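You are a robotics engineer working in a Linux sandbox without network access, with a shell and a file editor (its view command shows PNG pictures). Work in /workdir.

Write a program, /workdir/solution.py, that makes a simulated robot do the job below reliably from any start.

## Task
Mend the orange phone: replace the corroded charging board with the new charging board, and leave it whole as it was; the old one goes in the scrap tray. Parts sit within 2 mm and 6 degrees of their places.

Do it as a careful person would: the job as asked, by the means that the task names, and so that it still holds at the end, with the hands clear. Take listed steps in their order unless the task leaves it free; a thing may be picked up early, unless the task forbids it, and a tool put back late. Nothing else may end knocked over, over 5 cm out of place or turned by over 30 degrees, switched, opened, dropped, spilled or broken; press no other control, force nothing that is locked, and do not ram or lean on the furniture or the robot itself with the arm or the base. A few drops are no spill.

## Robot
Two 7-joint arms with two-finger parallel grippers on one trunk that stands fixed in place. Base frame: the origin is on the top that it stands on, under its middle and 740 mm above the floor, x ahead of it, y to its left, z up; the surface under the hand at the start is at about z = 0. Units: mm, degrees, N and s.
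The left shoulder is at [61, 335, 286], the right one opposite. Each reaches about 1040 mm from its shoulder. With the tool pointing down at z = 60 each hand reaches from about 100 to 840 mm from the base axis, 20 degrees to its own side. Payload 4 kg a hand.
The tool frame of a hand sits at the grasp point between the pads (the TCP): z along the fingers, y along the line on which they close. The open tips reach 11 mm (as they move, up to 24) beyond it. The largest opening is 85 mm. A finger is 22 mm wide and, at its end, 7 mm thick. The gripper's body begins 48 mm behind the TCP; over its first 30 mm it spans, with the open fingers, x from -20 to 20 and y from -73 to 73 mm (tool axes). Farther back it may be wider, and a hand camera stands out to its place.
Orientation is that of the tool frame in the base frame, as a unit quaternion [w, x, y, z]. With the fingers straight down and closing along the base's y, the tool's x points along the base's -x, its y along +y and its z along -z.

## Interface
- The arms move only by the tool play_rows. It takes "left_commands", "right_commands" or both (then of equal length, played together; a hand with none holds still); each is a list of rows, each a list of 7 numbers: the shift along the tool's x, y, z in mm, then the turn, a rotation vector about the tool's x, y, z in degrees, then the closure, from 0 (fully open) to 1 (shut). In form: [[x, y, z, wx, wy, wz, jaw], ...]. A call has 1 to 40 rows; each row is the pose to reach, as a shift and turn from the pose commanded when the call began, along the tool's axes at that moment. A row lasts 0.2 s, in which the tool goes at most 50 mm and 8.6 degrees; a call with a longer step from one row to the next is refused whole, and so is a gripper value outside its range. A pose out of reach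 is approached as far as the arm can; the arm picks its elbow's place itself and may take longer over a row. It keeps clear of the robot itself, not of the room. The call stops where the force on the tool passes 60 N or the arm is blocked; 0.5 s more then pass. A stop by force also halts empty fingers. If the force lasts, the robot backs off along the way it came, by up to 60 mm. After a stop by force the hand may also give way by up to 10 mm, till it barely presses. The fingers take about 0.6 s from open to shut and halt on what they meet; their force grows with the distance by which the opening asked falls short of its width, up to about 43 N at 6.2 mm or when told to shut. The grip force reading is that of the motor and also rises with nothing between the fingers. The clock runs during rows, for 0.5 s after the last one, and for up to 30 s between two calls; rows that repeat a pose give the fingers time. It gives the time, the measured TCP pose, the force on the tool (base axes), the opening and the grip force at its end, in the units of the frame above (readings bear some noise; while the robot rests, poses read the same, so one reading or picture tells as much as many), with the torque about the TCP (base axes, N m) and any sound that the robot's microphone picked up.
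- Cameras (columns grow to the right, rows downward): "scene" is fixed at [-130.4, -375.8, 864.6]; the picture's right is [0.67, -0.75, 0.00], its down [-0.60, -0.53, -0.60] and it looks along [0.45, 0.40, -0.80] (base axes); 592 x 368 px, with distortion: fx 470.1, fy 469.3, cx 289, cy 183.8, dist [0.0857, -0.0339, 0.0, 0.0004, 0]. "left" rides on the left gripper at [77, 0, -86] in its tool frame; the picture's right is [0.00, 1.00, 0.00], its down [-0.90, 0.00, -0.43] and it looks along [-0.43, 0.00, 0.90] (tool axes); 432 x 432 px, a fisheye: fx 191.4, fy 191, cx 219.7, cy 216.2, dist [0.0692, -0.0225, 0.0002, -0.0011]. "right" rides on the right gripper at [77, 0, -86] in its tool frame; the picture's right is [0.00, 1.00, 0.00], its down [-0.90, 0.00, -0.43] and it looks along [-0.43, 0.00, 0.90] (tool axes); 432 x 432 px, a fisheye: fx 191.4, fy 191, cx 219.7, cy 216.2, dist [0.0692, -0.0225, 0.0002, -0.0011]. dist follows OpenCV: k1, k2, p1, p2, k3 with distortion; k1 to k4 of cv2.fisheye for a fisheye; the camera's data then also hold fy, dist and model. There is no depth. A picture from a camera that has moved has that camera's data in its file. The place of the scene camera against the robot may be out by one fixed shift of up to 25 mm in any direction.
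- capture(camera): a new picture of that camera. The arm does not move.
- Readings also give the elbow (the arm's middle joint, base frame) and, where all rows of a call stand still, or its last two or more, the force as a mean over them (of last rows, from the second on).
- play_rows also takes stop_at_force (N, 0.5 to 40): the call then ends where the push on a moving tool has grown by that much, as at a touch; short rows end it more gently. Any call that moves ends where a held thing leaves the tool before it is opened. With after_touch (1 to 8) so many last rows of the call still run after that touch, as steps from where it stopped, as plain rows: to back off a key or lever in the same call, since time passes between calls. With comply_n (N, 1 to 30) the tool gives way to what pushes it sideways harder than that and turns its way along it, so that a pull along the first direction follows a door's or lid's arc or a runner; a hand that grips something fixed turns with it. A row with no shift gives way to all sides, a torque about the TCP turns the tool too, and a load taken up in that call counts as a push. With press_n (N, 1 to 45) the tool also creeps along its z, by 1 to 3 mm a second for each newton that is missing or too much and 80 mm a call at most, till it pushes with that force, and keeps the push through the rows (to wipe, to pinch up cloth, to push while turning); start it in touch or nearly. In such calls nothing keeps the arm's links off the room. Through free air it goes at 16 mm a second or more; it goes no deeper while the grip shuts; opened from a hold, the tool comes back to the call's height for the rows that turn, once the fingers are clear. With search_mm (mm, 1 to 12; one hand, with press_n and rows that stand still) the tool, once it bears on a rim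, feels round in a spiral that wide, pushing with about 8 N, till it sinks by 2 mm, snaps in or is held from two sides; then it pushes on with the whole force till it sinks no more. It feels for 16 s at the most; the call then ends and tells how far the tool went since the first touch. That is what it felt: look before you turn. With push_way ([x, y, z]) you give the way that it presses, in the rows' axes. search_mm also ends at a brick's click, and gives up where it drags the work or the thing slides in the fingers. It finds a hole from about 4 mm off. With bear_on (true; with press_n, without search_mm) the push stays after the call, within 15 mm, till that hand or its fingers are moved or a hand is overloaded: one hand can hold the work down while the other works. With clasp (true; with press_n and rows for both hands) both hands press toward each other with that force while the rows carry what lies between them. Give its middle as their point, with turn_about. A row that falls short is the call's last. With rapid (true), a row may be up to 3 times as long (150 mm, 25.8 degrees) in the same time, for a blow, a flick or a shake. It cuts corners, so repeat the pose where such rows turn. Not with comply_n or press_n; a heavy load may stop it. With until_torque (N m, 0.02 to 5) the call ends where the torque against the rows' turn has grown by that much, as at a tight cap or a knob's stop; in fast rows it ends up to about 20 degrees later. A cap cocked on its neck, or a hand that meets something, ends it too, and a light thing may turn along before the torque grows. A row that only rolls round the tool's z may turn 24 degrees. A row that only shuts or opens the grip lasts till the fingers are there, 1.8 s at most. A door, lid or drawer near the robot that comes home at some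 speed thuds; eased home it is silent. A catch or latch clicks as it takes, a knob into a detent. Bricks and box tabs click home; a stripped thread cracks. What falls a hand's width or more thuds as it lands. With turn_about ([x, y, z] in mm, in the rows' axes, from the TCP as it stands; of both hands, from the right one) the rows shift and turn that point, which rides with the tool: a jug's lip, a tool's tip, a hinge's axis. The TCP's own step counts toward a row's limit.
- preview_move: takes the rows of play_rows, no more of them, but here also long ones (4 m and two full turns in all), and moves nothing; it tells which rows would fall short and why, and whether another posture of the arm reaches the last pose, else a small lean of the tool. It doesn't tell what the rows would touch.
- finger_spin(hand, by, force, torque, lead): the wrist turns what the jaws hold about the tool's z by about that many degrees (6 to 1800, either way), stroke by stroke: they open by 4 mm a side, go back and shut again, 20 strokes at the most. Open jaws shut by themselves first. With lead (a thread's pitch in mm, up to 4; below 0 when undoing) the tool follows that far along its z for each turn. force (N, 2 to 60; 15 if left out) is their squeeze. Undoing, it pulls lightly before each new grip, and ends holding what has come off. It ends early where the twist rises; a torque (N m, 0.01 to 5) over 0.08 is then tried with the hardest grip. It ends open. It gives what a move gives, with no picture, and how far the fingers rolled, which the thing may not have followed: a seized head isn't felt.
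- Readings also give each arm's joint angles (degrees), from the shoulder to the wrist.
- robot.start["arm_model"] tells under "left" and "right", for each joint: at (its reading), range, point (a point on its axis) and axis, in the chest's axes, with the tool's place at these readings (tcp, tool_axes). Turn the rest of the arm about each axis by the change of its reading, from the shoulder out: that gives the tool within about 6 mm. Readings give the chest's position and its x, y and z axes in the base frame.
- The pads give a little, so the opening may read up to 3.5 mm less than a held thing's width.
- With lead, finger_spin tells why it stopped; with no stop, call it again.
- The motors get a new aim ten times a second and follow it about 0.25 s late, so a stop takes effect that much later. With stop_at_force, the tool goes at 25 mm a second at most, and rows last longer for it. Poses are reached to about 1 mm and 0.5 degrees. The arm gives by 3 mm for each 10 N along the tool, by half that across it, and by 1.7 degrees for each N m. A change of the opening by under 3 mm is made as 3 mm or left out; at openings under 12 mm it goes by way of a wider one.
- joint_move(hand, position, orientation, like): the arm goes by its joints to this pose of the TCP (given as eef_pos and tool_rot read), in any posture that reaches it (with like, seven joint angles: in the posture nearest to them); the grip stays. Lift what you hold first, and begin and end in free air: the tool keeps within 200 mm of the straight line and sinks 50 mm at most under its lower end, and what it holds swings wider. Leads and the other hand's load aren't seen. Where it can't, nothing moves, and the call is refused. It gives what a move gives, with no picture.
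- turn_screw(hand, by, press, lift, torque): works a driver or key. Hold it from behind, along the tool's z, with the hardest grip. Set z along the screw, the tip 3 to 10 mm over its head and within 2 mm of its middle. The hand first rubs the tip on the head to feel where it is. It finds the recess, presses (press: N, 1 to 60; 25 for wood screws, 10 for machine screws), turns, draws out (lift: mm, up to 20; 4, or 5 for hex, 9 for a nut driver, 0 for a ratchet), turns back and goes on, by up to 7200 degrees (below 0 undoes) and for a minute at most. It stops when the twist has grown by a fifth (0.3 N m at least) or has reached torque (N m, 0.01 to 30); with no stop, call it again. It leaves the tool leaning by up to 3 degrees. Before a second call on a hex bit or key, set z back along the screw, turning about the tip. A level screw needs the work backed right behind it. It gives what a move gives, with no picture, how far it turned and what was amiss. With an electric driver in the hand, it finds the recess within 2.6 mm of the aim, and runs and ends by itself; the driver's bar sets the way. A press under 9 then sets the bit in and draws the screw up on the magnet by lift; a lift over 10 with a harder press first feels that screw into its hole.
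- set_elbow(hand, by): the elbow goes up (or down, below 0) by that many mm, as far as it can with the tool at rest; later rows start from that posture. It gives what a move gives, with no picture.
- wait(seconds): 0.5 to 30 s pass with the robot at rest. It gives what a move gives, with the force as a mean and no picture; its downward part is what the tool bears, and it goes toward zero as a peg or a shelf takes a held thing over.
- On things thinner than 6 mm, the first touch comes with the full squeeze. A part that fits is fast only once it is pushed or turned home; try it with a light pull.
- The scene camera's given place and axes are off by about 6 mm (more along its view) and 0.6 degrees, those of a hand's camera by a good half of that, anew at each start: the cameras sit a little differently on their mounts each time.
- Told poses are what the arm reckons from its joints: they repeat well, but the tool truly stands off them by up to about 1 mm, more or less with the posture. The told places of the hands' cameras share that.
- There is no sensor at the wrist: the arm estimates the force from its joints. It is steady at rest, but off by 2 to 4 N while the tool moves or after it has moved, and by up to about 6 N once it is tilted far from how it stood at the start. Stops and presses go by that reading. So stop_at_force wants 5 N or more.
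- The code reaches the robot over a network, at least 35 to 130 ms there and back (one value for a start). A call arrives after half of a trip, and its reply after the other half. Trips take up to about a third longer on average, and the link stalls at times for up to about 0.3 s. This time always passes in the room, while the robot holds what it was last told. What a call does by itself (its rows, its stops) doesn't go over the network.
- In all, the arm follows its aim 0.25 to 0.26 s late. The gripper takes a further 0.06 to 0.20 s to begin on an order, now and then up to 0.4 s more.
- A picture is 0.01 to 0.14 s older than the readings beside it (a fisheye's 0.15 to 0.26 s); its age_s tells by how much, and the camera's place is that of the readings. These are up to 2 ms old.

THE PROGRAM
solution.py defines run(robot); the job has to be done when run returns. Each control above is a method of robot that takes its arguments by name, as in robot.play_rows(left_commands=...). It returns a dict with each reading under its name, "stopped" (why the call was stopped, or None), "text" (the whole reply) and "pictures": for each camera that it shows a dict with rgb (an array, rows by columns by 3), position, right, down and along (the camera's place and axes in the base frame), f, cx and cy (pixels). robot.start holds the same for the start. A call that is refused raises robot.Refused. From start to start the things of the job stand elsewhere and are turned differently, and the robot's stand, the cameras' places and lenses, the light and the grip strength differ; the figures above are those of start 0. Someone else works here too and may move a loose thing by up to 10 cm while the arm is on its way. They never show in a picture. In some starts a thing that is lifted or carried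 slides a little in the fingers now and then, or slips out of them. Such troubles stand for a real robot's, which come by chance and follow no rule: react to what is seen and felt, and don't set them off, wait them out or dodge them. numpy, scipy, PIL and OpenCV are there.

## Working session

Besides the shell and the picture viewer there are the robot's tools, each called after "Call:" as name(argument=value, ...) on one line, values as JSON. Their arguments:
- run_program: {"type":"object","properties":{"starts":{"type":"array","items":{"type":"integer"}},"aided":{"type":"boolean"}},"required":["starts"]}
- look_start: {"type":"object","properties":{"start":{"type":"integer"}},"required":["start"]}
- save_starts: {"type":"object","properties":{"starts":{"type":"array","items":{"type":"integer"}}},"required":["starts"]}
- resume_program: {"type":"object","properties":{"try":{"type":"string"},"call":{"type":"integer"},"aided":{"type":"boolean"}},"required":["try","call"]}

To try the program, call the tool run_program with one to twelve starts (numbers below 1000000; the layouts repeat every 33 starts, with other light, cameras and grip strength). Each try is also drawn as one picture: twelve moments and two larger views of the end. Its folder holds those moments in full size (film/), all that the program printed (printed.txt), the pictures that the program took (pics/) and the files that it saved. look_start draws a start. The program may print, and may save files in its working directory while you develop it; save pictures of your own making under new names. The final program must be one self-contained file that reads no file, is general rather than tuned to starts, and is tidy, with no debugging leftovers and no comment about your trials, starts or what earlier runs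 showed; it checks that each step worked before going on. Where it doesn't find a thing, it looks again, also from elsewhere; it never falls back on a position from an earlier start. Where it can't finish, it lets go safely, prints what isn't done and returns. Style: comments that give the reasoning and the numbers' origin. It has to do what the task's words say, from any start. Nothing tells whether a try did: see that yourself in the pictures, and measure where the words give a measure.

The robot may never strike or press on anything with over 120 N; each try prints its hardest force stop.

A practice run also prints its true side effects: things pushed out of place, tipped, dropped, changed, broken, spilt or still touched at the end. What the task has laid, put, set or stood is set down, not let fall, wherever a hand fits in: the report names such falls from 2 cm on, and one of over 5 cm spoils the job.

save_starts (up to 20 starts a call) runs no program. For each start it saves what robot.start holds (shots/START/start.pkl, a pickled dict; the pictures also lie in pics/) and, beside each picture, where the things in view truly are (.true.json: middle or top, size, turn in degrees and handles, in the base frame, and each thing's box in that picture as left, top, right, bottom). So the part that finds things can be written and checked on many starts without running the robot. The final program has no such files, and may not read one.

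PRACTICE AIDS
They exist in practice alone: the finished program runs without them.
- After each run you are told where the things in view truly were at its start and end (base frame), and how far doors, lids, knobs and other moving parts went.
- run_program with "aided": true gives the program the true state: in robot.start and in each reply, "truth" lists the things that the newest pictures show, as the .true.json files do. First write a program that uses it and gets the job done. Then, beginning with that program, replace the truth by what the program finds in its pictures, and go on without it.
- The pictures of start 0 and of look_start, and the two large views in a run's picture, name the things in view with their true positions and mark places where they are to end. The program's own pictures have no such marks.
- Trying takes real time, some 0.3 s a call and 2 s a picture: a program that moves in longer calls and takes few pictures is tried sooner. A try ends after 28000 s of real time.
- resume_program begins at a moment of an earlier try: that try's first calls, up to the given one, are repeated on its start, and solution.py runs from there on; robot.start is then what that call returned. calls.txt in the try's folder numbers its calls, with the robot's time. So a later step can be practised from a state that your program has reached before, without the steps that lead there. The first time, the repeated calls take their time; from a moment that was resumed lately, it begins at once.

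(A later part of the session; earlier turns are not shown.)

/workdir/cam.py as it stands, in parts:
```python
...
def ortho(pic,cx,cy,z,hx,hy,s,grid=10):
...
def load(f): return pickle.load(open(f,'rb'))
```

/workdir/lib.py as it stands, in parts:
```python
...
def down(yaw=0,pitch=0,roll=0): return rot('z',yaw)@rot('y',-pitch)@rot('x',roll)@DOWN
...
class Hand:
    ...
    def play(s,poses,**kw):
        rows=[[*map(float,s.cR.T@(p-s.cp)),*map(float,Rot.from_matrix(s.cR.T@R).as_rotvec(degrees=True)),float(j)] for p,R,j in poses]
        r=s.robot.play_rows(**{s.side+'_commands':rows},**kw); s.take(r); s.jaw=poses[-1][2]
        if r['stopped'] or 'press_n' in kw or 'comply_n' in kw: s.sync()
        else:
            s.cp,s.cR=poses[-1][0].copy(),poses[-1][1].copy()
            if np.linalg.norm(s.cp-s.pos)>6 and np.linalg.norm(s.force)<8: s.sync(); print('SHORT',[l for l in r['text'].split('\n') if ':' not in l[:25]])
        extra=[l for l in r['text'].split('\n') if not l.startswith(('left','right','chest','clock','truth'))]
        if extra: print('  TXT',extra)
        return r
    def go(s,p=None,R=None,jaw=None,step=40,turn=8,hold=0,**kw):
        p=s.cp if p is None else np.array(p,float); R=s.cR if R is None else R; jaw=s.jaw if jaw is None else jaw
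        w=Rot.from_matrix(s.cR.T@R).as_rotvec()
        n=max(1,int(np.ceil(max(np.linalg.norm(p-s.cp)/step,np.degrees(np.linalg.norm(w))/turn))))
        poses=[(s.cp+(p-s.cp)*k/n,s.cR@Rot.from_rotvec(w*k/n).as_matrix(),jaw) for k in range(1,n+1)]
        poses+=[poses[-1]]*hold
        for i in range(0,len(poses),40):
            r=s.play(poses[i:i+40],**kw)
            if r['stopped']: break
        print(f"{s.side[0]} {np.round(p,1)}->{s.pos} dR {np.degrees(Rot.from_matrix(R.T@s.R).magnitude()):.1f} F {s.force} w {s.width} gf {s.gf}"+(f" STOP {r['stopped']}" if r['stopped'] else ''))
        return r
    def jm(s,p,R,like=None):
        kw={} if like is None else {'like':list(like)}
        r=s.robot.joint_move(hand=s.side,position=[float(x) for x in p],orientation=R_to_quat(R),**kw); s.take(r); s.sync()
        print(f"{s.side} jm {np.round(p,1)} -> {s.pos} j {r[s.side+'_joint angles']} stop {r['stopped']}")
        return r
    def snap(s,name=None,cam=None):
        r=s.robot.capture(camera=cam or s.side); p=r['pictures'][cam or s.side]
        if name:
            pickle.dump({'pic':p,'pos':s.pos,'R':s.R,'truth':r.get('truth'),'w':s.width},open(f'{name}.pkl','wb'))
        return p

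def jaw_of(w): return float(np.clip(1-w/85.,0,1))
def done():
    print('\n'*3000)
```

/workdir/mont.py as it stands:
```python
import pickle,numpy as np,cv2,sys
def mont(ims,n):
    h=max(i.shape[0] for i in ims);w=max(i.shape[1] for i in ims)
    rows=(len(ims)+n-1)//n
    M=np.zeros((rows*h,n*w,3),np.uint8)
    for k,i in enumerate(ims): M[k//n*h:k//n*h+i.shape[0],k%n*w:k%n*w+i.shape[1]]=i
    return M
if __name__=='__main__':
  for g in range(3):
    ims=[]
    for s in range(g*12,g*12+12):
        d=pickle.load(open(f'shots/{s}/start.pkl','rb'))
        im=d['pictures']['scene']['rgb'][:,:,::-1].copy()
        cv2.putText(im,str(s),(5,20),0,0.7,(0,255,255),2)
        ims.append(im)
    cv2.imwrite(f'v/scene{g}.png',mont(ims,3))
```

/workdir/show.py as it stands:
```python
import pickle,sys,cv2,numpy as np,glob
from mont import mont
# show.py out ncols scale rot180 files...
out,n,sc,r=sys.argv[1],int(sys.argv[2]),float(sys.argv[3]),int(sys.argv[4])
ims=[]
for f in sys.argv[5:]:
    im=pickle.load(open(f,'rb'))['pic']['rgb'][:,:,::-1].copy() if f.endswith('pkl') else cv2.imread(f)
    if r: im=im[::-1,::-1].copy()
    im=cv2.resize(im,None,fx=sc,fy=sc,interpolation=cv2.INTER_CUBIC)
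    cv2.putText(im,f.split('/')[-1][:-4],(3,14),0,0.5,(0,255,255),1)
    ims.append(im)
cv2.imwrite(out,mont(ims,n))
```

View /workdir/v/a.png

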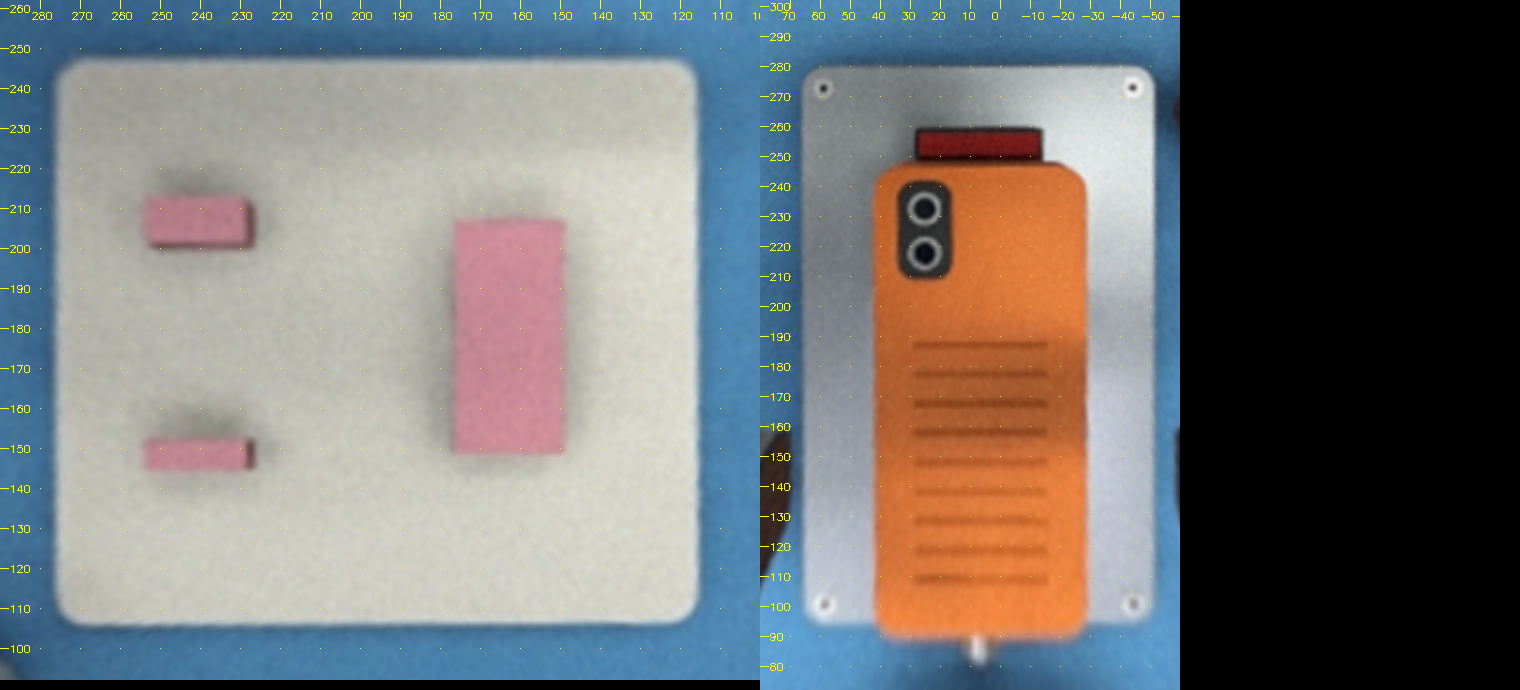

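```bash
cd /workdir; sed -i "s/if extra: print('  TXT',extra)/extra=[l for l in extra if not l.startswith('stopped')]\n        if extra: print('  TXT',extra)/; s/STOP {r\['stopped'\]}/STOP {r['stopped'][8:19]} {r['stopped'][32:70]}/" lib.py
cat > e3.py <<'E'
def run(robot):
    L=Hand(robot,'left'); L.jaw=1; R=Hand(robot,'right')
    L.go([187,10,90]); L.go([220,260,90])
    R.go([280,-200,324]); R.go([260,-100,200],down(-90)); r=R.go([187,10,120],down(-180)); print(r['right_joint angles'])
    for k,(p,Ro) in enumerate([([130,10,75],down(180)),([130,10,58],down(180)),([160,10,58],down(180)),([187,10,60],down(180)),([160,50,60],down(-90)),([160,10,60],down(-90)),([160,10,70],down(-90,35)),([160,10,70],down(90))]):
        if k==7: R.go([200,10,100],down(-90)); R.go([200,10,100],down(0)); R.go([200,10,100],down(90))
        r=R.go(p,Ro,hold=2); R.snap(f'c{k}'); print(r['right_joint angles'])
        if k==2: print(r.get('truth'))
    print(robot.capture(camera='right')['truth'])
    done()
E
cat lib.py e3.py > solution.py
```

```text
(no output)
```

Call:
resume_program(try="runs/005_start0", call=43, aided=true)

```text
start 0: the program ran to its end; ended at 91 s after 25 calls; force stops 0; side effects: mend cover is still touched; picture: runs/006_start0/film.png
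truly, at the start (base frame, mm): new charging board middle [61.0, -123.0, 15.0], turned -82.0 degrees; phone body middle [187.0, 10.0, 31.0], turned -90.0 degrees; orange back cover middle [187.0, 10.0, 34.0], turned -90.0 degrees; scrap tray top [241.0, -125.0, 4.0], turned 31.0 degrees; leaflet middle [437.0, 94.0, 133.0], turned -91.0 degrees; scrap tray middle [241.0, -125.0, 12.0], turned 31.0 degrees; parts board middle [177.0, 195.0, 7.0], turned -90.0 degrees
truly, at the end (base frame, mm): rugged phone battery middle [184.0, 10.0, 32.0], turned -90.0 degrees; new charging board middle [61.0, -123.0, 15.0], turned -82.0 degrees; coil plate middle [178.0, 10.0, 38.0], turned -90.0 degrees; phone body middle [187.0, 10.0, 31.0], turned -90.0 degrees; orange back cover middle [210.0, 181.0, 74.0], turned -90.0 degrees; corroded charging board middle [138.0, 10.0, 34.0], turned -90.0 degrees; scrap tray top [241.0, -125.0, 4.0], turned 31.0 degrees; parts board middle [177.0, 195.0, 7.0], turned -90.0 degrees; scrap tray middle [241.0, -125.0, 12.0], turned 31.0 degrees; parts board middle [61.0, -123.0, 7.0], turned -82.0 degrees; leaflet middle [437.0, 94.0, 133.0], turned -91.0 degrees
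```

```bash
cd /workdir; d=$(ls -d runs/* | tail -1); grep -v '^$' $d/printed.txt | cut -c1-1000; tail -1 $d/calls.txt; python3 show.py v/a.png 4 1.1 0 $d/c?.pkl
```

```text
l [187.  10.  90.]->[187.2   9.7  90. ] dR 0.0 F [-0.6  1.1 -0.5] w 57.9 gf 43.1
SHORT ['left hand out of reach, approached as far as the arm can: row 5 (row 5: joint 4 at its end (1 is at the shoulder); short by 8.0 mm and 0.0 degrees)', "left joints allow a turn about the tool's z of: [330.0, -120.0]"]
l [220. 260.  90.]->[210.1 180.8  90.3] dR 0.3 F [-0.8  0.5 -0.7] w 57.9 gf 42.6
r [ 280. -200.  324.]->[ 279.8 -200.3  323.6] dR 0.2 F [1.1 0.7 0.5] w 85.1 gf 0.0
r [ 260. -100.  200.]->[260.1 -99.6 200. ] dR 0.3 F [ 1.  -0.1  2.4] w 85.1 gf 0.1
r [187.  10. 120.]->[186.5  10.3 120. ] dR 0.2 F [ 1.7 -0.4 -0.3] w 85.1 gf 0.0
[-66.0, -42.3, -107.1, 116.5, -48.2, 59.5, -17.2]
r [130.  10.  75.]->[129.2   9.9  75. ] dR 0.1 F [2.1 0.9 0.9] w 85.1 gf 0.2
[-61.9, -42.7, -116.3, 122.2, -52.7, 49.8, -21.6]
r [130.  10.  58.]->[129.2   9.8  58.3] dR 0.1 F [1.7 0.3 0.9] w 85.1 gf 0.2
[-65.4, -42.5, -122.1, 123.1, -53.6, 45.4, -21.3]
r [160.  10.  58.]->[159.2   9.4  58.6] dR 0.2 F [1.3 0.6 1. ] w 85.1 gf 0.0
[-70.3, -43.1, -122.0, 121.8, -53.5, 46.3, -17.1]
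[{'name': 'new charging board', 'centre': [61.0, -123.0, 15.0], 'size': [46.0, 20.0, 4.0], 'yaw': -82.0, 'tilt': 0, 'foot_top_z': [13.0, 17.0]}, {'name': 'coil plate', 'centre': [178.0, 10.0, 38.0], 'size': [48.0, 88.0, 2.0], 'yaw': -90.0, 'tilt': 0, 'foot_top_z': [37.0, 39.0]}, {'name': 'phone body', 'centre': [187.0, 10.0, 31.0], 'size': [58.0, 128.0, 15.0], 'yaw': -90.0, 'tilt': 0, 'foot_top_z': [24.0, 39.0]}, {'name': 'orange back cover', 'centre': [210.0, 181.0, 74.0], 'size': [58.0, 128.0, 12.0], 'yaw': -90.0, 'tilt': 0, 'foot_top_z': [68.0, 81.0]}, {'name': 'corroded charging board', 'centre': [138.0, 10.0, 34.0], 'size': [46.0, 20.0, 4.0], 'yaw': -90.0, 'tilt': 0, 'foot_top_z': [32.0, 36.0]}, {'name': 'scrap tray', 'top': [241.0, -125.0, 4.0], 'size': [112.0, 82.0], 'yaw': 31.0}, {'name': 'parts board', 'centre': [177.0, 195.0, 7.0], 'size': [170.0, 150.0, 13.0], 'yaw': -90.0, 'tilt': 0, 'foot_top_z': [0.0, 13.0]}, {'name': 'scrap tray', 'centre': [241.0, -125.0, 12.0], 'size':
r [187.  10.  60.]->[186.4   9.8  59.8] dR 0.2 F [ 0.2 -0.1 -0.2] w 85.1 gf 0.0
[-74.5, -43.8, -121.8, 120.1, -53.0, 47.5, -14.0]
r [160.  50.  60.]->[159.1  50.8  60.1] dR 0.2 F [ 0.7  1.3 -0.7] w 85.1 gf 0.1
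[-82.8, -37.6, -143.7, 114.9, -35.5, 38.8, 52.1]
r [160.  10.  60.]->[159.3   9.4  60.5] dR 0.1 F [0.6 1.1 0.1] w 85.1 gf 0.0
[-83.7, -34.4, -143.4, 122.2, -36.5, 34.6, 56.5]
r [160.  10.  70.]->[159.8   9.6  66. ] dR 15.3 F [ 0.7  0.7 -0.1] w 85.1 gf 0.1
[-79.1, -46.1, -138.5, 103.0, -23.2, 60.8, 40.5]
SHORT ["right joints allow a turn about the tool's z of: [280.0, -100.0]"]
r [200.  10. 100.]->[199.9   1.2  95. ] dR 15.4 F [0.8 2.9 0.3] w 85.1 gf 0.0
r [200.  10. 100.]->[199.7  11.1  99.6] dR 0.4 F [ 1.2 -0.9  1. ] w 85.1 gf 0.1
r [200.  10. 100.]->[199.2  10.8 100.3] dR 32.8 F [ 2.   1.2 -0.1] w 85.1 gf 0.1
SHORT ["right joints allow a turn about the tool's z of: [200.0, 0.0]"]
r [160.  10.  70.]->[165.6  32.3  69.8] dR 32.9 F [ 2.3 -0.5  0.9] w 85.1 gf 0.0
[-106.6, -30.6, -175.9, 117.9, -3.1, 31.7, 169.8]
[{'name': 'new charging board', 'centre': [61.0, -123.0, 15.0], 'size': [46.0, 20.0, 4.0], 'yaw': -82.0, 'tilt': 0, 'foot_top_z': [13.0, 17.0]}, {'name': 'coil plate', 'centre': [178.0, 10.0, 38.0], 'size': [48.0, 88.0, 2.0], 'yaw': -90.0, 'tilt': 0, 'foot_top_z': [37.0, 39.0]}, {'name': 'phone body', 'centre': [187.0, 10.0, 31.0], 'size': [58.0, 128.0, 15.0], 'yaw': -90.0, 'tilt': 0, 'foot_top_z': [24.0, 39.0]}, {'name': 'orange back cover', 'centre': [210.0, 181.0, 74.0], 'size': [58.0, 128.0, 12.0], 'yaw': -90.0, 'tilt': 0, 'foot_top_z': [68.0, 81.0]}, {'name': 'corroded charging board', 'centre': [138.0, 10.0, 34.0], 'size': [46.0, 20.0, 4.0], 'yaw': -90.0, 'tilt': 0, 'foot_top_z': [32.0, 36.0]}, {'name': 'scrap tray', 'top': [241.0, -125.0, 4.0], 'size': [112.0, 82.0], 'yaw': 31.0}, {'name': 'parts board', 'centre': [177.0, 195.0, 7.0], 'size': [170.0, 150.0, 13.0], 'yaw': -90.0, 'tilt': 0, 'foot_top_z': [0.0, 13.0]}, {'name': 'scrap tray', 'centre': [241.0, -125.0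, 12.0], 'size':
68 90.7 s capture
```

View /workdir/v/a.png

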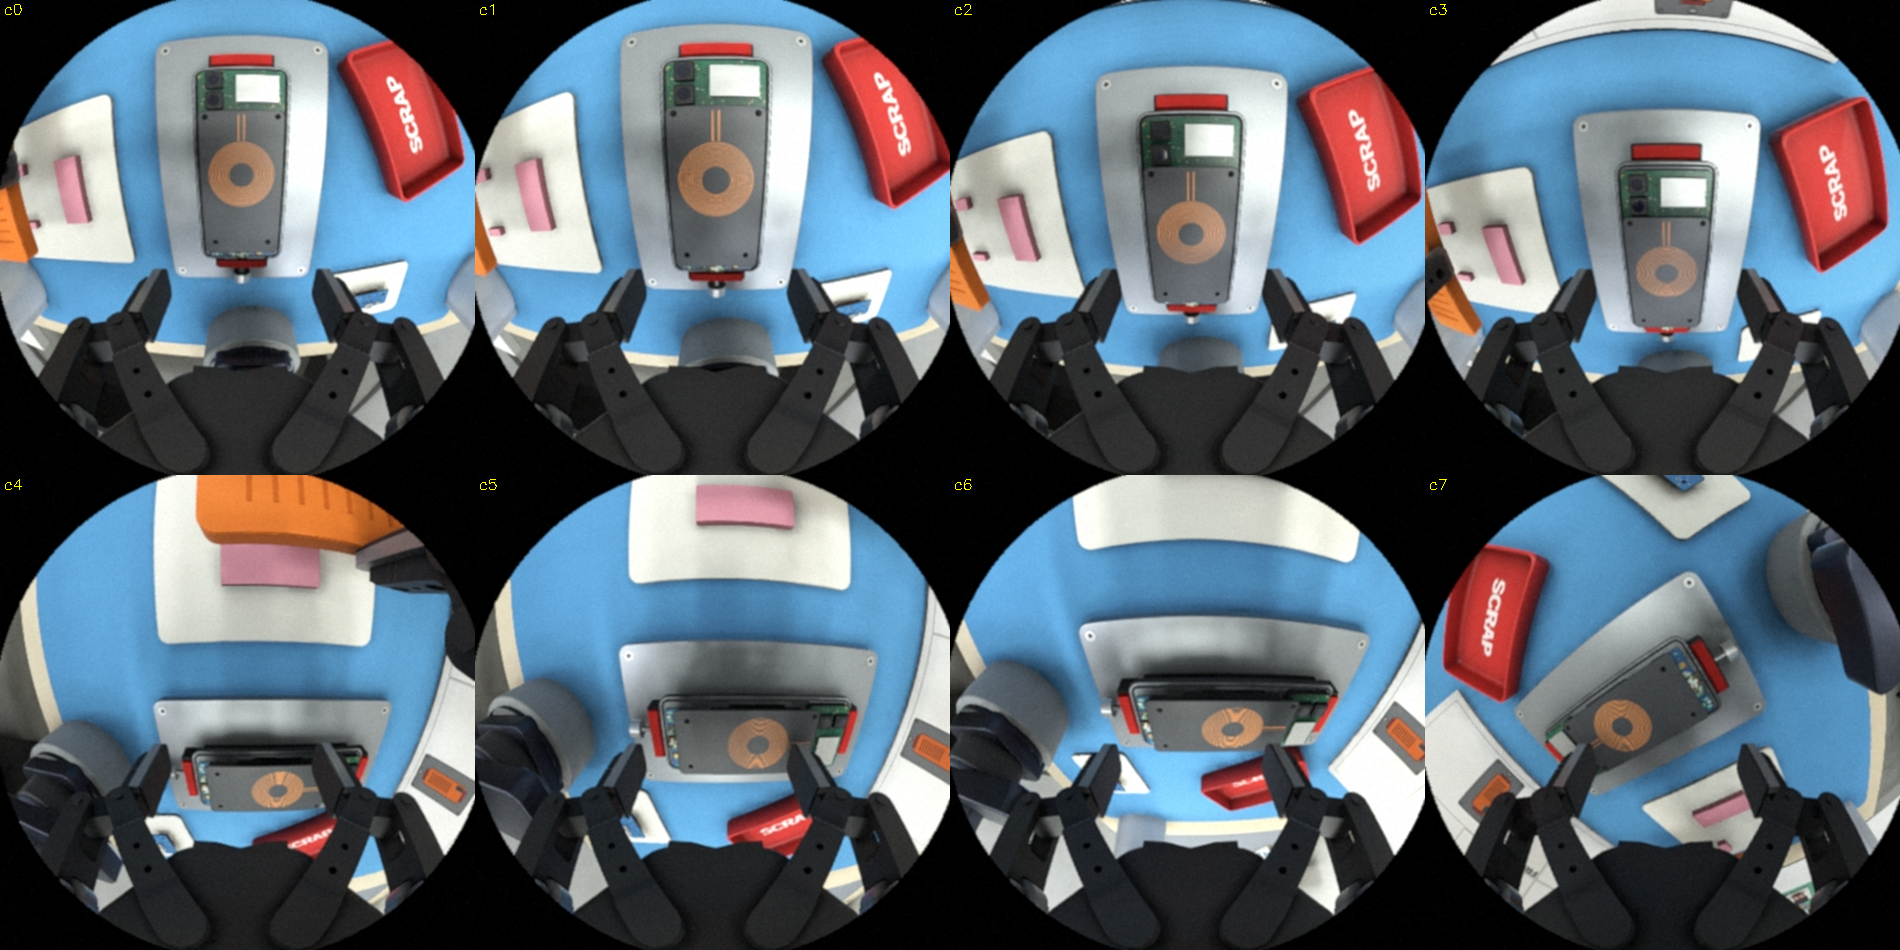

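```bash
cd /workdir; cat > kin.py <<'E'
import numpy as np,pickle
from scipy.spatial.transform import Rotation as Rot
from scipy.optimize import least_squares
AM=pickle.load(open('/workdir/shots/0/start.pkl','rb'))['arm_model']
def fk(side,q,pts=False):
    m=AM[side]; R=np.eye(3); t=np.zeros(3); P=[]
    for i in range(7):
        a=np.array(m['axis'][i]); p=np.array(m['point'][i]); P.append(R@p+t+[0,0,285.7])
        Ri=Rot.from_rotvec(a/np.linalg.norm(a)*np.radians(q[i]-m['at'][i])).as_matrix()
        t=t+R@(p-Ri@p); R=R@Ri
    pos=R@np.array(m['tcp'])+t+[0,0,285.7]; Ro=R@np.array(m['tool_axes']).T
    return (pos,Ro,np.array(P)) if pts else (pos,Ro)
def ik(side,p,R,q0):
    def f(q):
        a,b=fk(side,q); return np.r_[a-p,300*Rot.from_matrix(R.T@b).as_rotvec(),0.02*(q[2]-q0[2])*10]
    r=least_squares(f,q0); return r.x,np.abs(r.fun[:6]).max()
if __name__=='__main__':
    from lib import down
    for side,p in [('left',[187,-15,150]),('left',[138,-40,55]),('left',[40,-163,37]),('left',[237,-215,37]),('right',[187,-15,150]),('right',[138,-40,55]),('right',[148,241,37]),('right',[300,200,25])]:
        q,e=ik(side,np.array(p),down(180),np.array([70,30,0,110,0,40,-60.])); print(side,p,q.round(0),round(e,2),fk(side,q,True)[2][3].round())
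E
python3 kin.py; python3 - <<'E'
from cam import *
from mont import mont
ims=[]
for s in [0,3,10,12,16,22,26,30,4,28,14,6]:
    p=load(f'shots/{s}/start.pkl')['pictures']['scene']
    im=ortho(p,220,20,0,260,420,0.7,grid=100); cv2.putText(im,str(s),(30,40),0,0.7,(0,0,255),2); ims.append(im)
cv2.imwrite('v/a.png',mont(ims,3))
E
```

```text
left [187, -15, 150] [ 70.  20.   0. 115.  -0.  45. -70.] 0.0 [115. 196. 681.]
left [138, -40, 55] [ 78.  33.   0. 119.  -0.  29. -78.] 0.0 [113. 109. 640.]
left [40, -163, 37] [ 92.  44.  -0.  96.  -0.  40. -92.] 0.0 [ 54.  38. 588.]
left [237, -215, 37] [ 72.  52.   0.  78.  -0.  51. -72.] 0.0 [168.  18. 546.]
right [187, -15, 150] [ 68.  17.  -0. 119.  -0.  43. -68.] 0.0 [ 112. -218.  688.]
right [138, -40, 55] [ 75.  27.  -0. 133.  -0.  20. -75.] 0.0 [ 116. -146.  660.]
right [148, 241, 37] [ 81.  52.   0.  77.  -0.  51. -81.] 0.0 [117.  -2. 543.]
right [300, 200, 25] [ 66.  54.  -0.  76.  -0.  50. -65.] 0.0 [206. -23. 535.]
```

View /workdir/v/a.png

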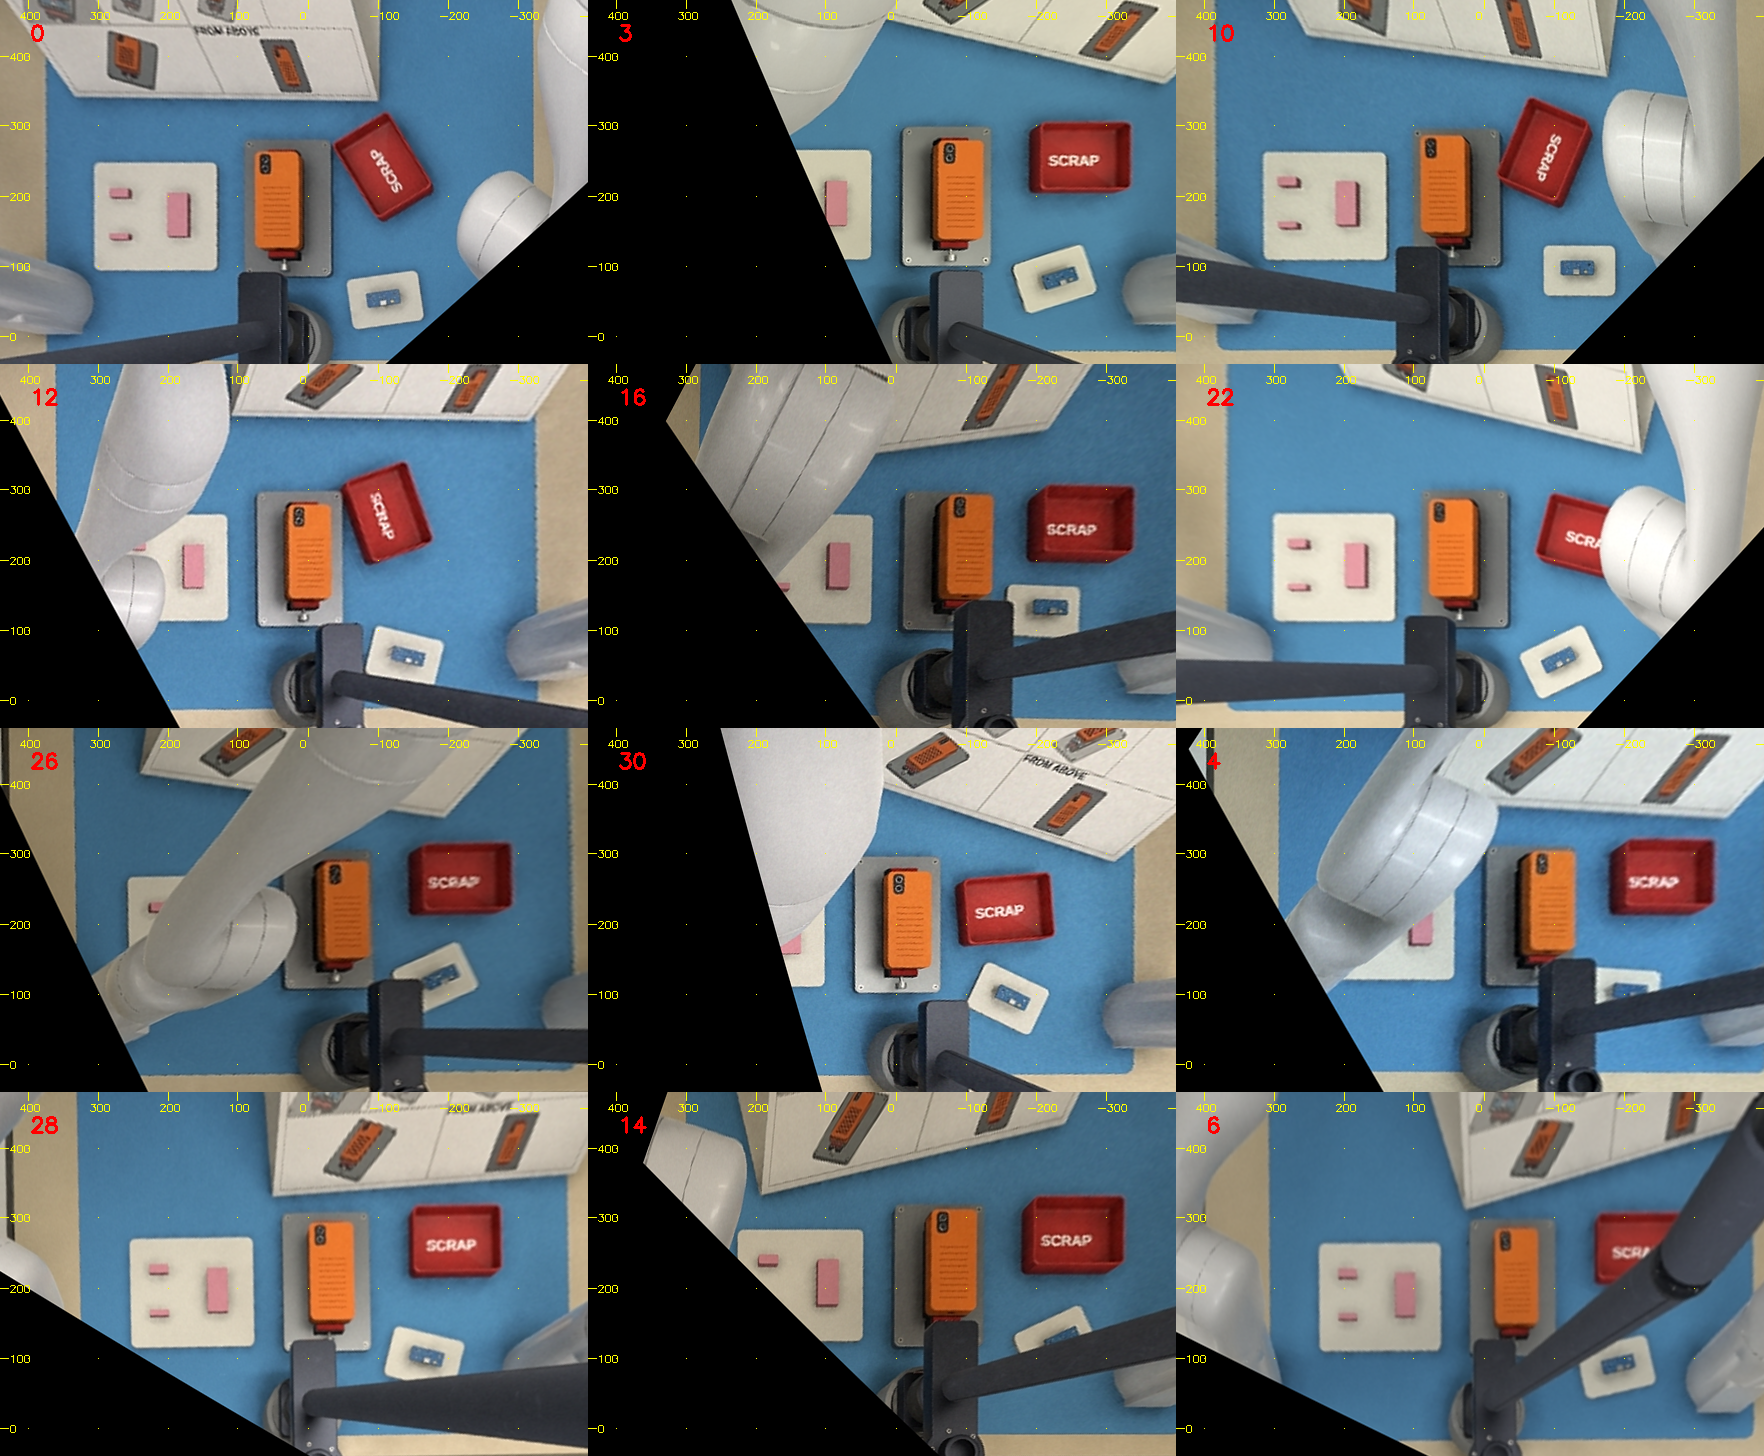

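```bash
cd /workdir; python3 - <<'E'
from cam import *
from mont import mont
p=load('runs/006_start0/c1.pkl')['pic']
a=ortho(p,187,10,39,78,42,6)
def crop(n,x0,y0,w,h,s):
    im=load(f'runs/006_start0/{n}.pkl')['pic']['rgb'][y0:y0+h,x0:x0+w,::-1]
    im=(255*(im/255.)**0.6).astype(np.uint8)
    return cv2.resize(im,None,fx=s,fy=s,interpolation=cv2.INTER_CUBIC)
b=np.vstack([crop('c6',130,175,240,90,5),crop('c5',140,185,240,97,5)])
cv2.imwrite('v/a.png',np.hstack([a[:935],b]))
E
```

```text
(no output)
```

View /workdir/v/a.png

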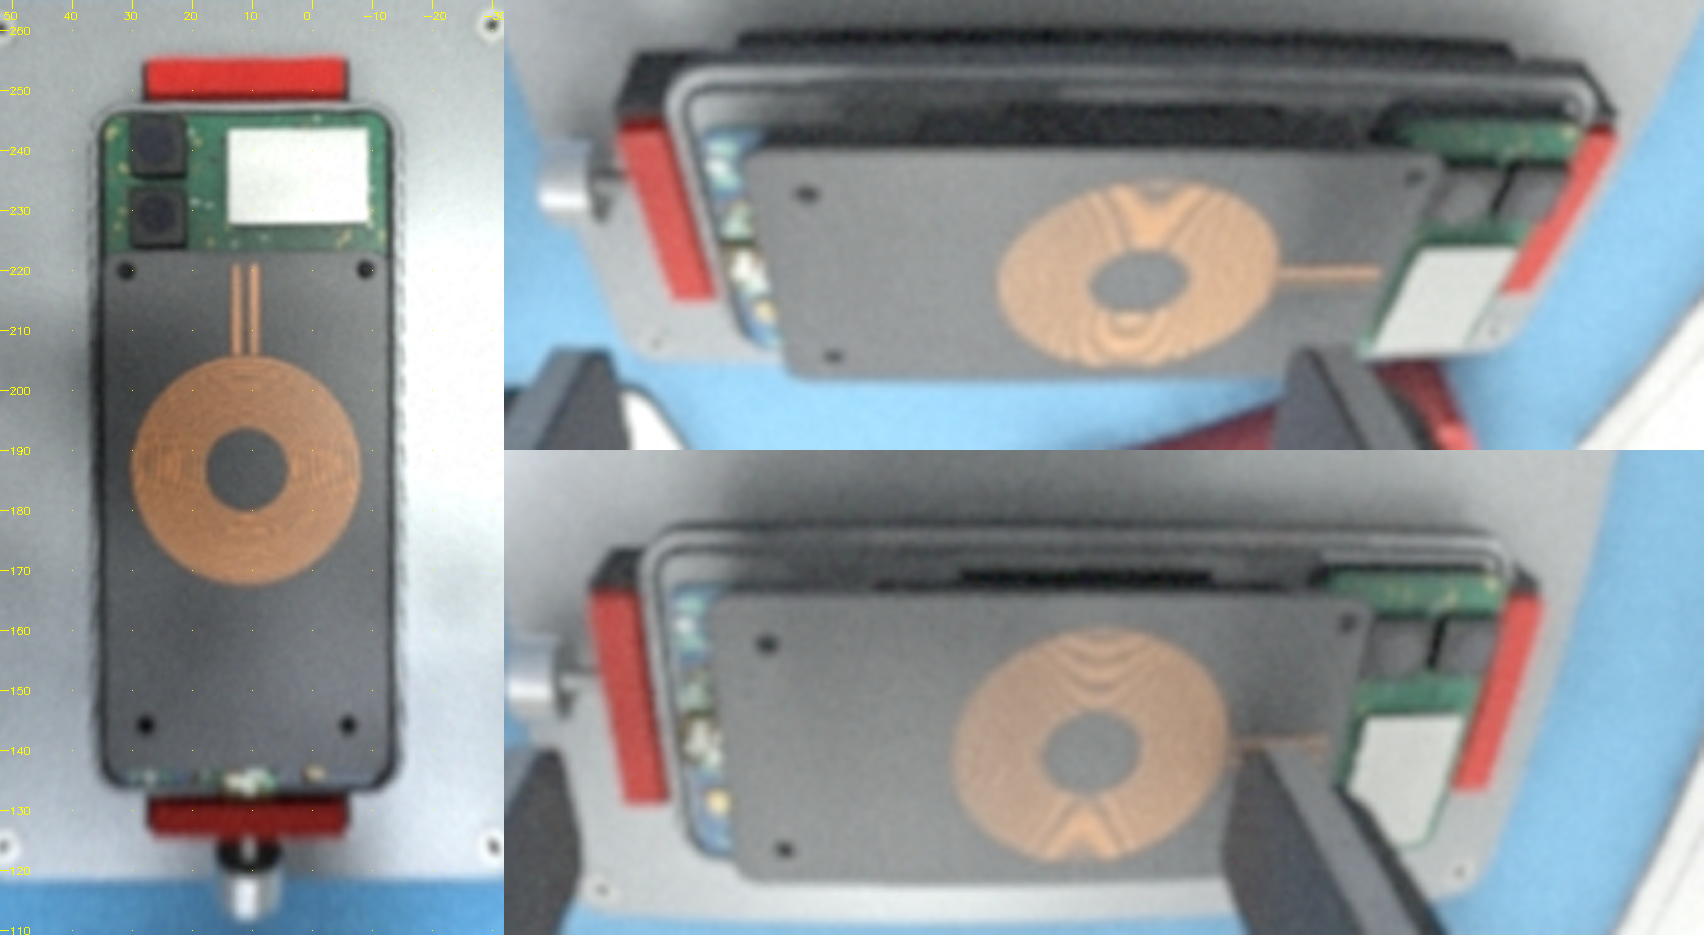

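```bash
cd /workdir; cat >> lib.py <<'E'
def tip(w): return 10.5+np.sqrt(57.15**2-max(0,w/2-5)**2)-43.1-0.0
def settle(H,p,n=2):
    p=np.array(p,float)
    for i in range(n):
        e=p-H.pos
        if np.abs(e).max()<0.2: break
        H.go(H.cp+e,hold=1)
LIKE=[70,20,0,115,0,45,-70]
def park(H):
    s=1 if H.side=='left' else -1
    return H.jm([380,330*s,330],down(180-90*s),[0,0,0,100,0,80,-90])
E
cat > e4.py <<'E'
def run(robot):
    L=Hand(robot,'left'); R=Hand(robot,'right')
    L.go([400,330,340]); R.go([400,-330,340])
    park(L); park(R)
    R.go([230,-100,300],down(-180)); r=R.go([187,10,120]); print(r['right_joint angles'])
    R.go([187,10,70],jaw=jaw_of(68),hold=3)
    R.go([187,10,51],step=8,hold=2); settle(R,[187,10,51])
    R.go(jaw=1,hold=5); 
    R.go([187,10,70],step=2); R.snap('g1')
    R.go([177,160,70]); r=R.go([55,165,70],down(-90)); print(r['right_joint angles'])
    R.go([55,165,30]); R.go([55,165,15],step=2,stop_at_force=5)
    R.go(jaw=jaw_of(68),hold=4); R.snap('g2'); R.go([55,165,80]); R.snap('g3')
    R.go([177,160,80],down(180)); R.go([178,10,80],jaw=jaw_of(56),hold=2)
    R.go([178,10,56.5],step=8,hold=2); settle(R,[178,10,56.5]); R.snap('g4')
    R.go(jaw=1,hold=5); R.snap('g5')
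    for z in [58,60,62,64,70]: R.go([178,10,z],hold=1)
    R.snap('g6')
    R.go([178,163,70]); R.go([178,163,40]); R.go([178,163,25],step=2,stop_at_force=5)
    R.go(jaw=jaw_of(56),hold=4); R.snap('g7'); R.go([178,163,80],jaw=0)
    for k,(p,Ro) in enumerate([([130,10,58],down(180)),([150,-20,58],down(-90)),([150,10,70],down(-90,15))]):
        r=R.go(p,Ro,hold=2); R.snap(f'c{k}'); print(r['right_joint angles'])
    for t in robot.capture(camera='right')['truth']: print(*t.values())
    done()
E
cat lib.py e4.py > solution.py
```

```text
(no output)
```

Call:
run_program(starts=[0], aided=true)

```text
start 0: the program ran to its end; ended at 76 s after 48 calls; force stops 0; side effects: none; picture: runs/007_start0/film.png
truly, at the start (base frame, mm): new charging board middle [61.0, -123.0, 15.0], turned -82.0 degrees; phone body middle [187.0, 10.0, 31.0], turned -90.0 degrees; orange back cover middle [187.0, 10.0, 34.0], turned -90.0 degrees; scrap tray top [241.0, -125.0, 4.0], turned 31.0 degrees; leaflet middle [437.0, 94.0, 133.0], turned -91.0 degrees; scrap tray middle [241.0, -125.0, 12.0], turned 31.0 degrees; parts board middle [177.0, 195.0, 7.0], turned -90.0 degrees
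truly, at the end (base frame, mm): rugged phone battery middle [184.0, 10.0, 32.0], turned -90.0 degrees; new charging board middle [61.0, -123.0, 15.0], turned -82.0 degrees; loudspeaker box middle [142.0, 11.0, 35.0], turned -91.0 degrees; coil plate middle [174.0, 4.0, 39.0], turned -81.0 degrees; phone body middle [187.0, 10.0, 31.0], turned -90.0 degrees; orange back cover middle [54.0, 164.0, 6.0], turned 0.0 degrees; corroded charging board middle [138.0, 11.0, 34.0], turned -91.0 degrees; scrap tray top [241.0, -125.0, 4.0], turned 31.0 degrees; parts board middle [61.0, -123.0, 7.0], turned -82.0 degrees; scrap tray middle [241.0, -125.0, 12.0], turned 31.0 degrees; parts board middle [177.0, 195.0, 7.0], turned -90.0 degrees; leaflet middle [437.0, 94.0, 133.0], turned -91.0 degrees
```

```bash
cd /workdir; d=$(ls -d runs/* | tail -1); grep -v '^$' $d/printed.txt | cut -c1-250; tail -1 $d/calls.txt; python3 show.py v/a.png 4 1.1 0 $d/g[2-7].pkl $d/c[01].pkl
```

```text
l [400. 330. 340.]->[399.4 330.1 339.2] dR 0.1 F [ 0.4  0.1 -1.3] w 85.1 gf 0.0
r [ 400. -330.  340.]->[ 399.3 -329.8  339.5] dR 0.3 F [ 1.7  0.8 -0.1] w 85.1 gf 0.0
left jm [380 330 330] -> [380.3 330.6 329.5] j [-50.5, 54.8, -120.9, 99.1, 47.6, 109.1, 23.9] stop None
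right jm [ 380 -330  330] -> [ 379.9 -329.8  330.2] j [-50.6, 54.7, -121.2, 99.2, 47.7, 108.9, 23.8] stop None
r [ 230. -100.  300.]->[229.9 -99.6 299.8] dR 0.3 F [ 1.  -0.1  0.4] w 85.1 gf 0.0
r [187.  10. 120.]->[186.6   9.3 119. ] dR 0.2 F [0.1 0.8 0.1] w 85.1 gf 0.0
[-72.8, -34.2, -121.4, 116.8, -38.1, 50.6, -27.1]
r [187.  10.  70.]->[186.5   9.   69.7] dR 0.0 F [1.1 0.2 0.2] w 68.5 gf 0.0
r [187.  10.  51.]->[186.7   9.5  51. ] dR 0.0 F [2.1 0.1 0.6] w 68.5 gf 0.0
r [187.3  10.5  51. ]->[186.7   9.5  51. ] dR 0.0 F [2.1 0.1 0.7] w 68.5 gf 0.1
r [187.6  11.   51. ]->[187.6  10.3  50.8] dR 0.0 F [1.6 0.1 0.2] w 68.0 gf 0.0
r [187.6  11.   51. ]->[187.5   9.8  51. ] dR 0.2 F [ 3.3 -1.8  0.4] w 57.9 gf 42.9
  TXT ['heard: pop']
r [187.  10.  70.]->[186.7   9.9  69.7] dR 0.2 F [ 2.5  0.5 -0.3] w 57.9 gf 42.5
r [177. 160.  70.]->[176.2 159.3  69.4] dR 0.3 F [ 1.3 -0.3  1.9] w 57.9 gf 42.4
r [ 55. 165.  70.]->[ 54.2 163.9  70. ] dR 0.3 F [ 1.2  0.  -0.6] w 57.9 gf 42.9
[-75.7, -43.0, -153.8, 94.7, -23.8, 47.8, 22.2]
r [ 55. 165.  30.]->[ 54.8 165.   29.8] dR 0.3 F [ 1.6 -0.3  0.7] w 57.9 gf 42.5
r [ 55. 165.  15.]->[ 54.8 164.3  22.8] dR 0.2 F [2.1 0.1 2.1] w 57.9 gf 41.9 STOP in row 6 (r he force on the tool changed by as muc
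r [ 54.8 164.3  22.8]->[ 54.7 164.3  22.8] dR 0.0 F [1.9 0.  2. ] w 68.0 gf 0.2
r [ 55. 165.  80.]->[ 54.3 165.1  80.2] dR 0.1 F [0.5 0.1 0.1] w 68.0 gf 0.1
  TXT ['stops so far: 1']
r [177. 160.  80.]->[162.3 160.6  80. ] dR 10.9 F [0.1 1.1 0. ] w 68.0 gf 0.1 STOP in row 12 ( the arm was blocked (arm near the robo
  TXT ['stops so far: 1']
r [178.  10.  80.]->[177.4  10.1  80.3] dR 0.1 F [ 1.7  0.5 -0.2] w 56.0 gf 0.0
  TXT ['stops so far: 1']
r [178.   10.   56.5]->[178.3  10.   56.9] dR 0.2 F [1.8 0.4 0.9] w 56.0 gf 0.0
  TXT ['stops so far: 1']
r [177.7  10.   56.1]->[177.4   9.4  56.2] dR 0.1 F [1.9 0.8 1.5] w 56.0 gf 0.0
  TXT ['stops so far: 1']
r [178.3  10.6  56.4]->[178.2  10.8  56.4] dR 0.1 F [1.9 0.5 1.3] w 56.0 gf 0.1
  TXT ['stops so far: 1']
r [178.3  10.6  56.4]->[179.3  11.2  62.6] dR 0.3 F [ 2.5 -1.9 15.2] w 0.0 gf 32.8
  TXT ['stops so far: 1']
r [178.  10.  58.]->[179.2  11.2  62.7] dR 0.3 F [ 2.7 -0.3 12.3] w 0.0 gf 32.5
  TXT ['stops so far: 1']
r [178.  10.  60.]->[179.   11.3  62.9] dR 0.4 F [3.2 0.9 7.1] w 0.0 gf 32.8
  TXT ['stops so far: 1']
r [178.  10.  62.]->[178.   11.   63.3] dR 0.3 F [2.9 1.7 2.8] w 0.0 gf 32.8
  TXT ['stops so far: 1']
r [178.  10.  64.]->[177.4  10.4  64.3] dR 0.2 F [ 2.1  0.8 -0.1] w 0.0 gf 34.4 STOP in row 2 (r he held thing left the tool; the comma
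  TXT ['stops so far: 1']
r [178.  10.  70.]->[178.   10.1  70.4] dR 0.0 F [ 1.7  1.1 -0.8] w 0.0 gf 34.6
  TXT ['stops so far: 1']
r [178. 163.  70.]->[178.  163.8  69.9] dR 0.3 F [1.5 0.8 0.4] w 0.0 gf 34.3
  TXT ['stops so far: 1']
r [178. 163.  40.]->[178.2 162.3  39.8] dR 0.1 F [1.3 1.  0.6] w 0.0 gf 34.6
  TXT ['stops so far: 1']
r [178. 163.  25.]->[178.2 163.1  37. ] dR 0.0 F [1.6 0.9 0.8] w 0.0 gf 33.3 STOP in row 5 (r he force on the tool changed by as muc
  TXT ['stops so far: 1']
r [178.2 163.1  37. ]->[178.  162.9  36.9] dR 0.1 F [1.7 0.7 0.9] w 56.3 gf 0.1
  TXT ['stops so far: 1']
r [178. 163.  80.]->[177.6 162.3  79.8] dR 0.1 F [0.8 1.4 0. ] w 85.1 gf 0.0
  TXT ['stops so far: 1']
r [130.  10.  58.]->[129.5   9.   58.1] dR 0.2 F [2.  0.5 0.3] w 85.1 gf 0.0
[-70.3, -38.5, -130.6, 123.3, -47.4, 39.7, -27.5]
  TXT ['stops so far: 1']
r [150. -20.  58.]->[149.5 -19.7  57.7] dR 0.4 F [1.5 0.5 0.3] w 85.1 gf 0.2
[-92.1, -29.9, -156.1, 128.1, -26.3, 26.5, 46.8]
  TXT ['stops so far: 1']
r [150.  10.  70.]->[148.9  10.   69.8] dR 0.2 F [1.  0.8 0.1] w 85.1 gf 0.1
[-85.1, -39.1, -150.5, 108.1, -16.1, 52.2, 32.8]
rugged phone battery [184.0, 10.0, 32.0] [44.0, 58.0, 9.0] -90.0 0 [28.0, 37.0]
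new charging board [61.0, -123.0, 15.0] [46.0, 20.0, 4.0] -82.0 0 [13.0, 17.0]
loudspeaker box [142.0, 11.0, 35.0] [48.0, 12.0, 4.0] -91.0 0 [33.0, 37.0]
coil plate [174.0, 4.0, 39.0] [48.0, 88.0, 2.0] -81.0 2 [37.0, 41.0]
phone body [187.0, 10.0, 31.0] [58.0, 128.0, 15.0] -90.0 0 [24.0, 39.0]
orange back cover [54.0, 164.0, 6.0] [58.0, 128.0, 12.0] 0.0 0 [0.0, 12.0]
corroded charging board [138.0, 11.0, 34.0] [46.0, 20.0, 4.0] -91.0 0 [32.0, 36.0]
scrap tray [241.0, -125.0, 4.0] [112.0, 82.0] 31.0
parts board [61.0, -123.0, 7.0] [100.0, 70.0, 13.0] -82.0 0 [0.0, 13.0]
scrap tray [241.0, -125.0, 12.0] [120.0, 90.0, 24.0] 31.0 0 [0.0, 24.0]
parts board [177.0, 195.0, 7.0] [170.0, 150.0, 13.0] -90.0 0 [0.0, 13.0]
leaflet [437.0, 94.0, 133.0] [420.0, 193.0, 265.0] -91.0 0 [0.0, 265.0]
48 76.2 s capture
```

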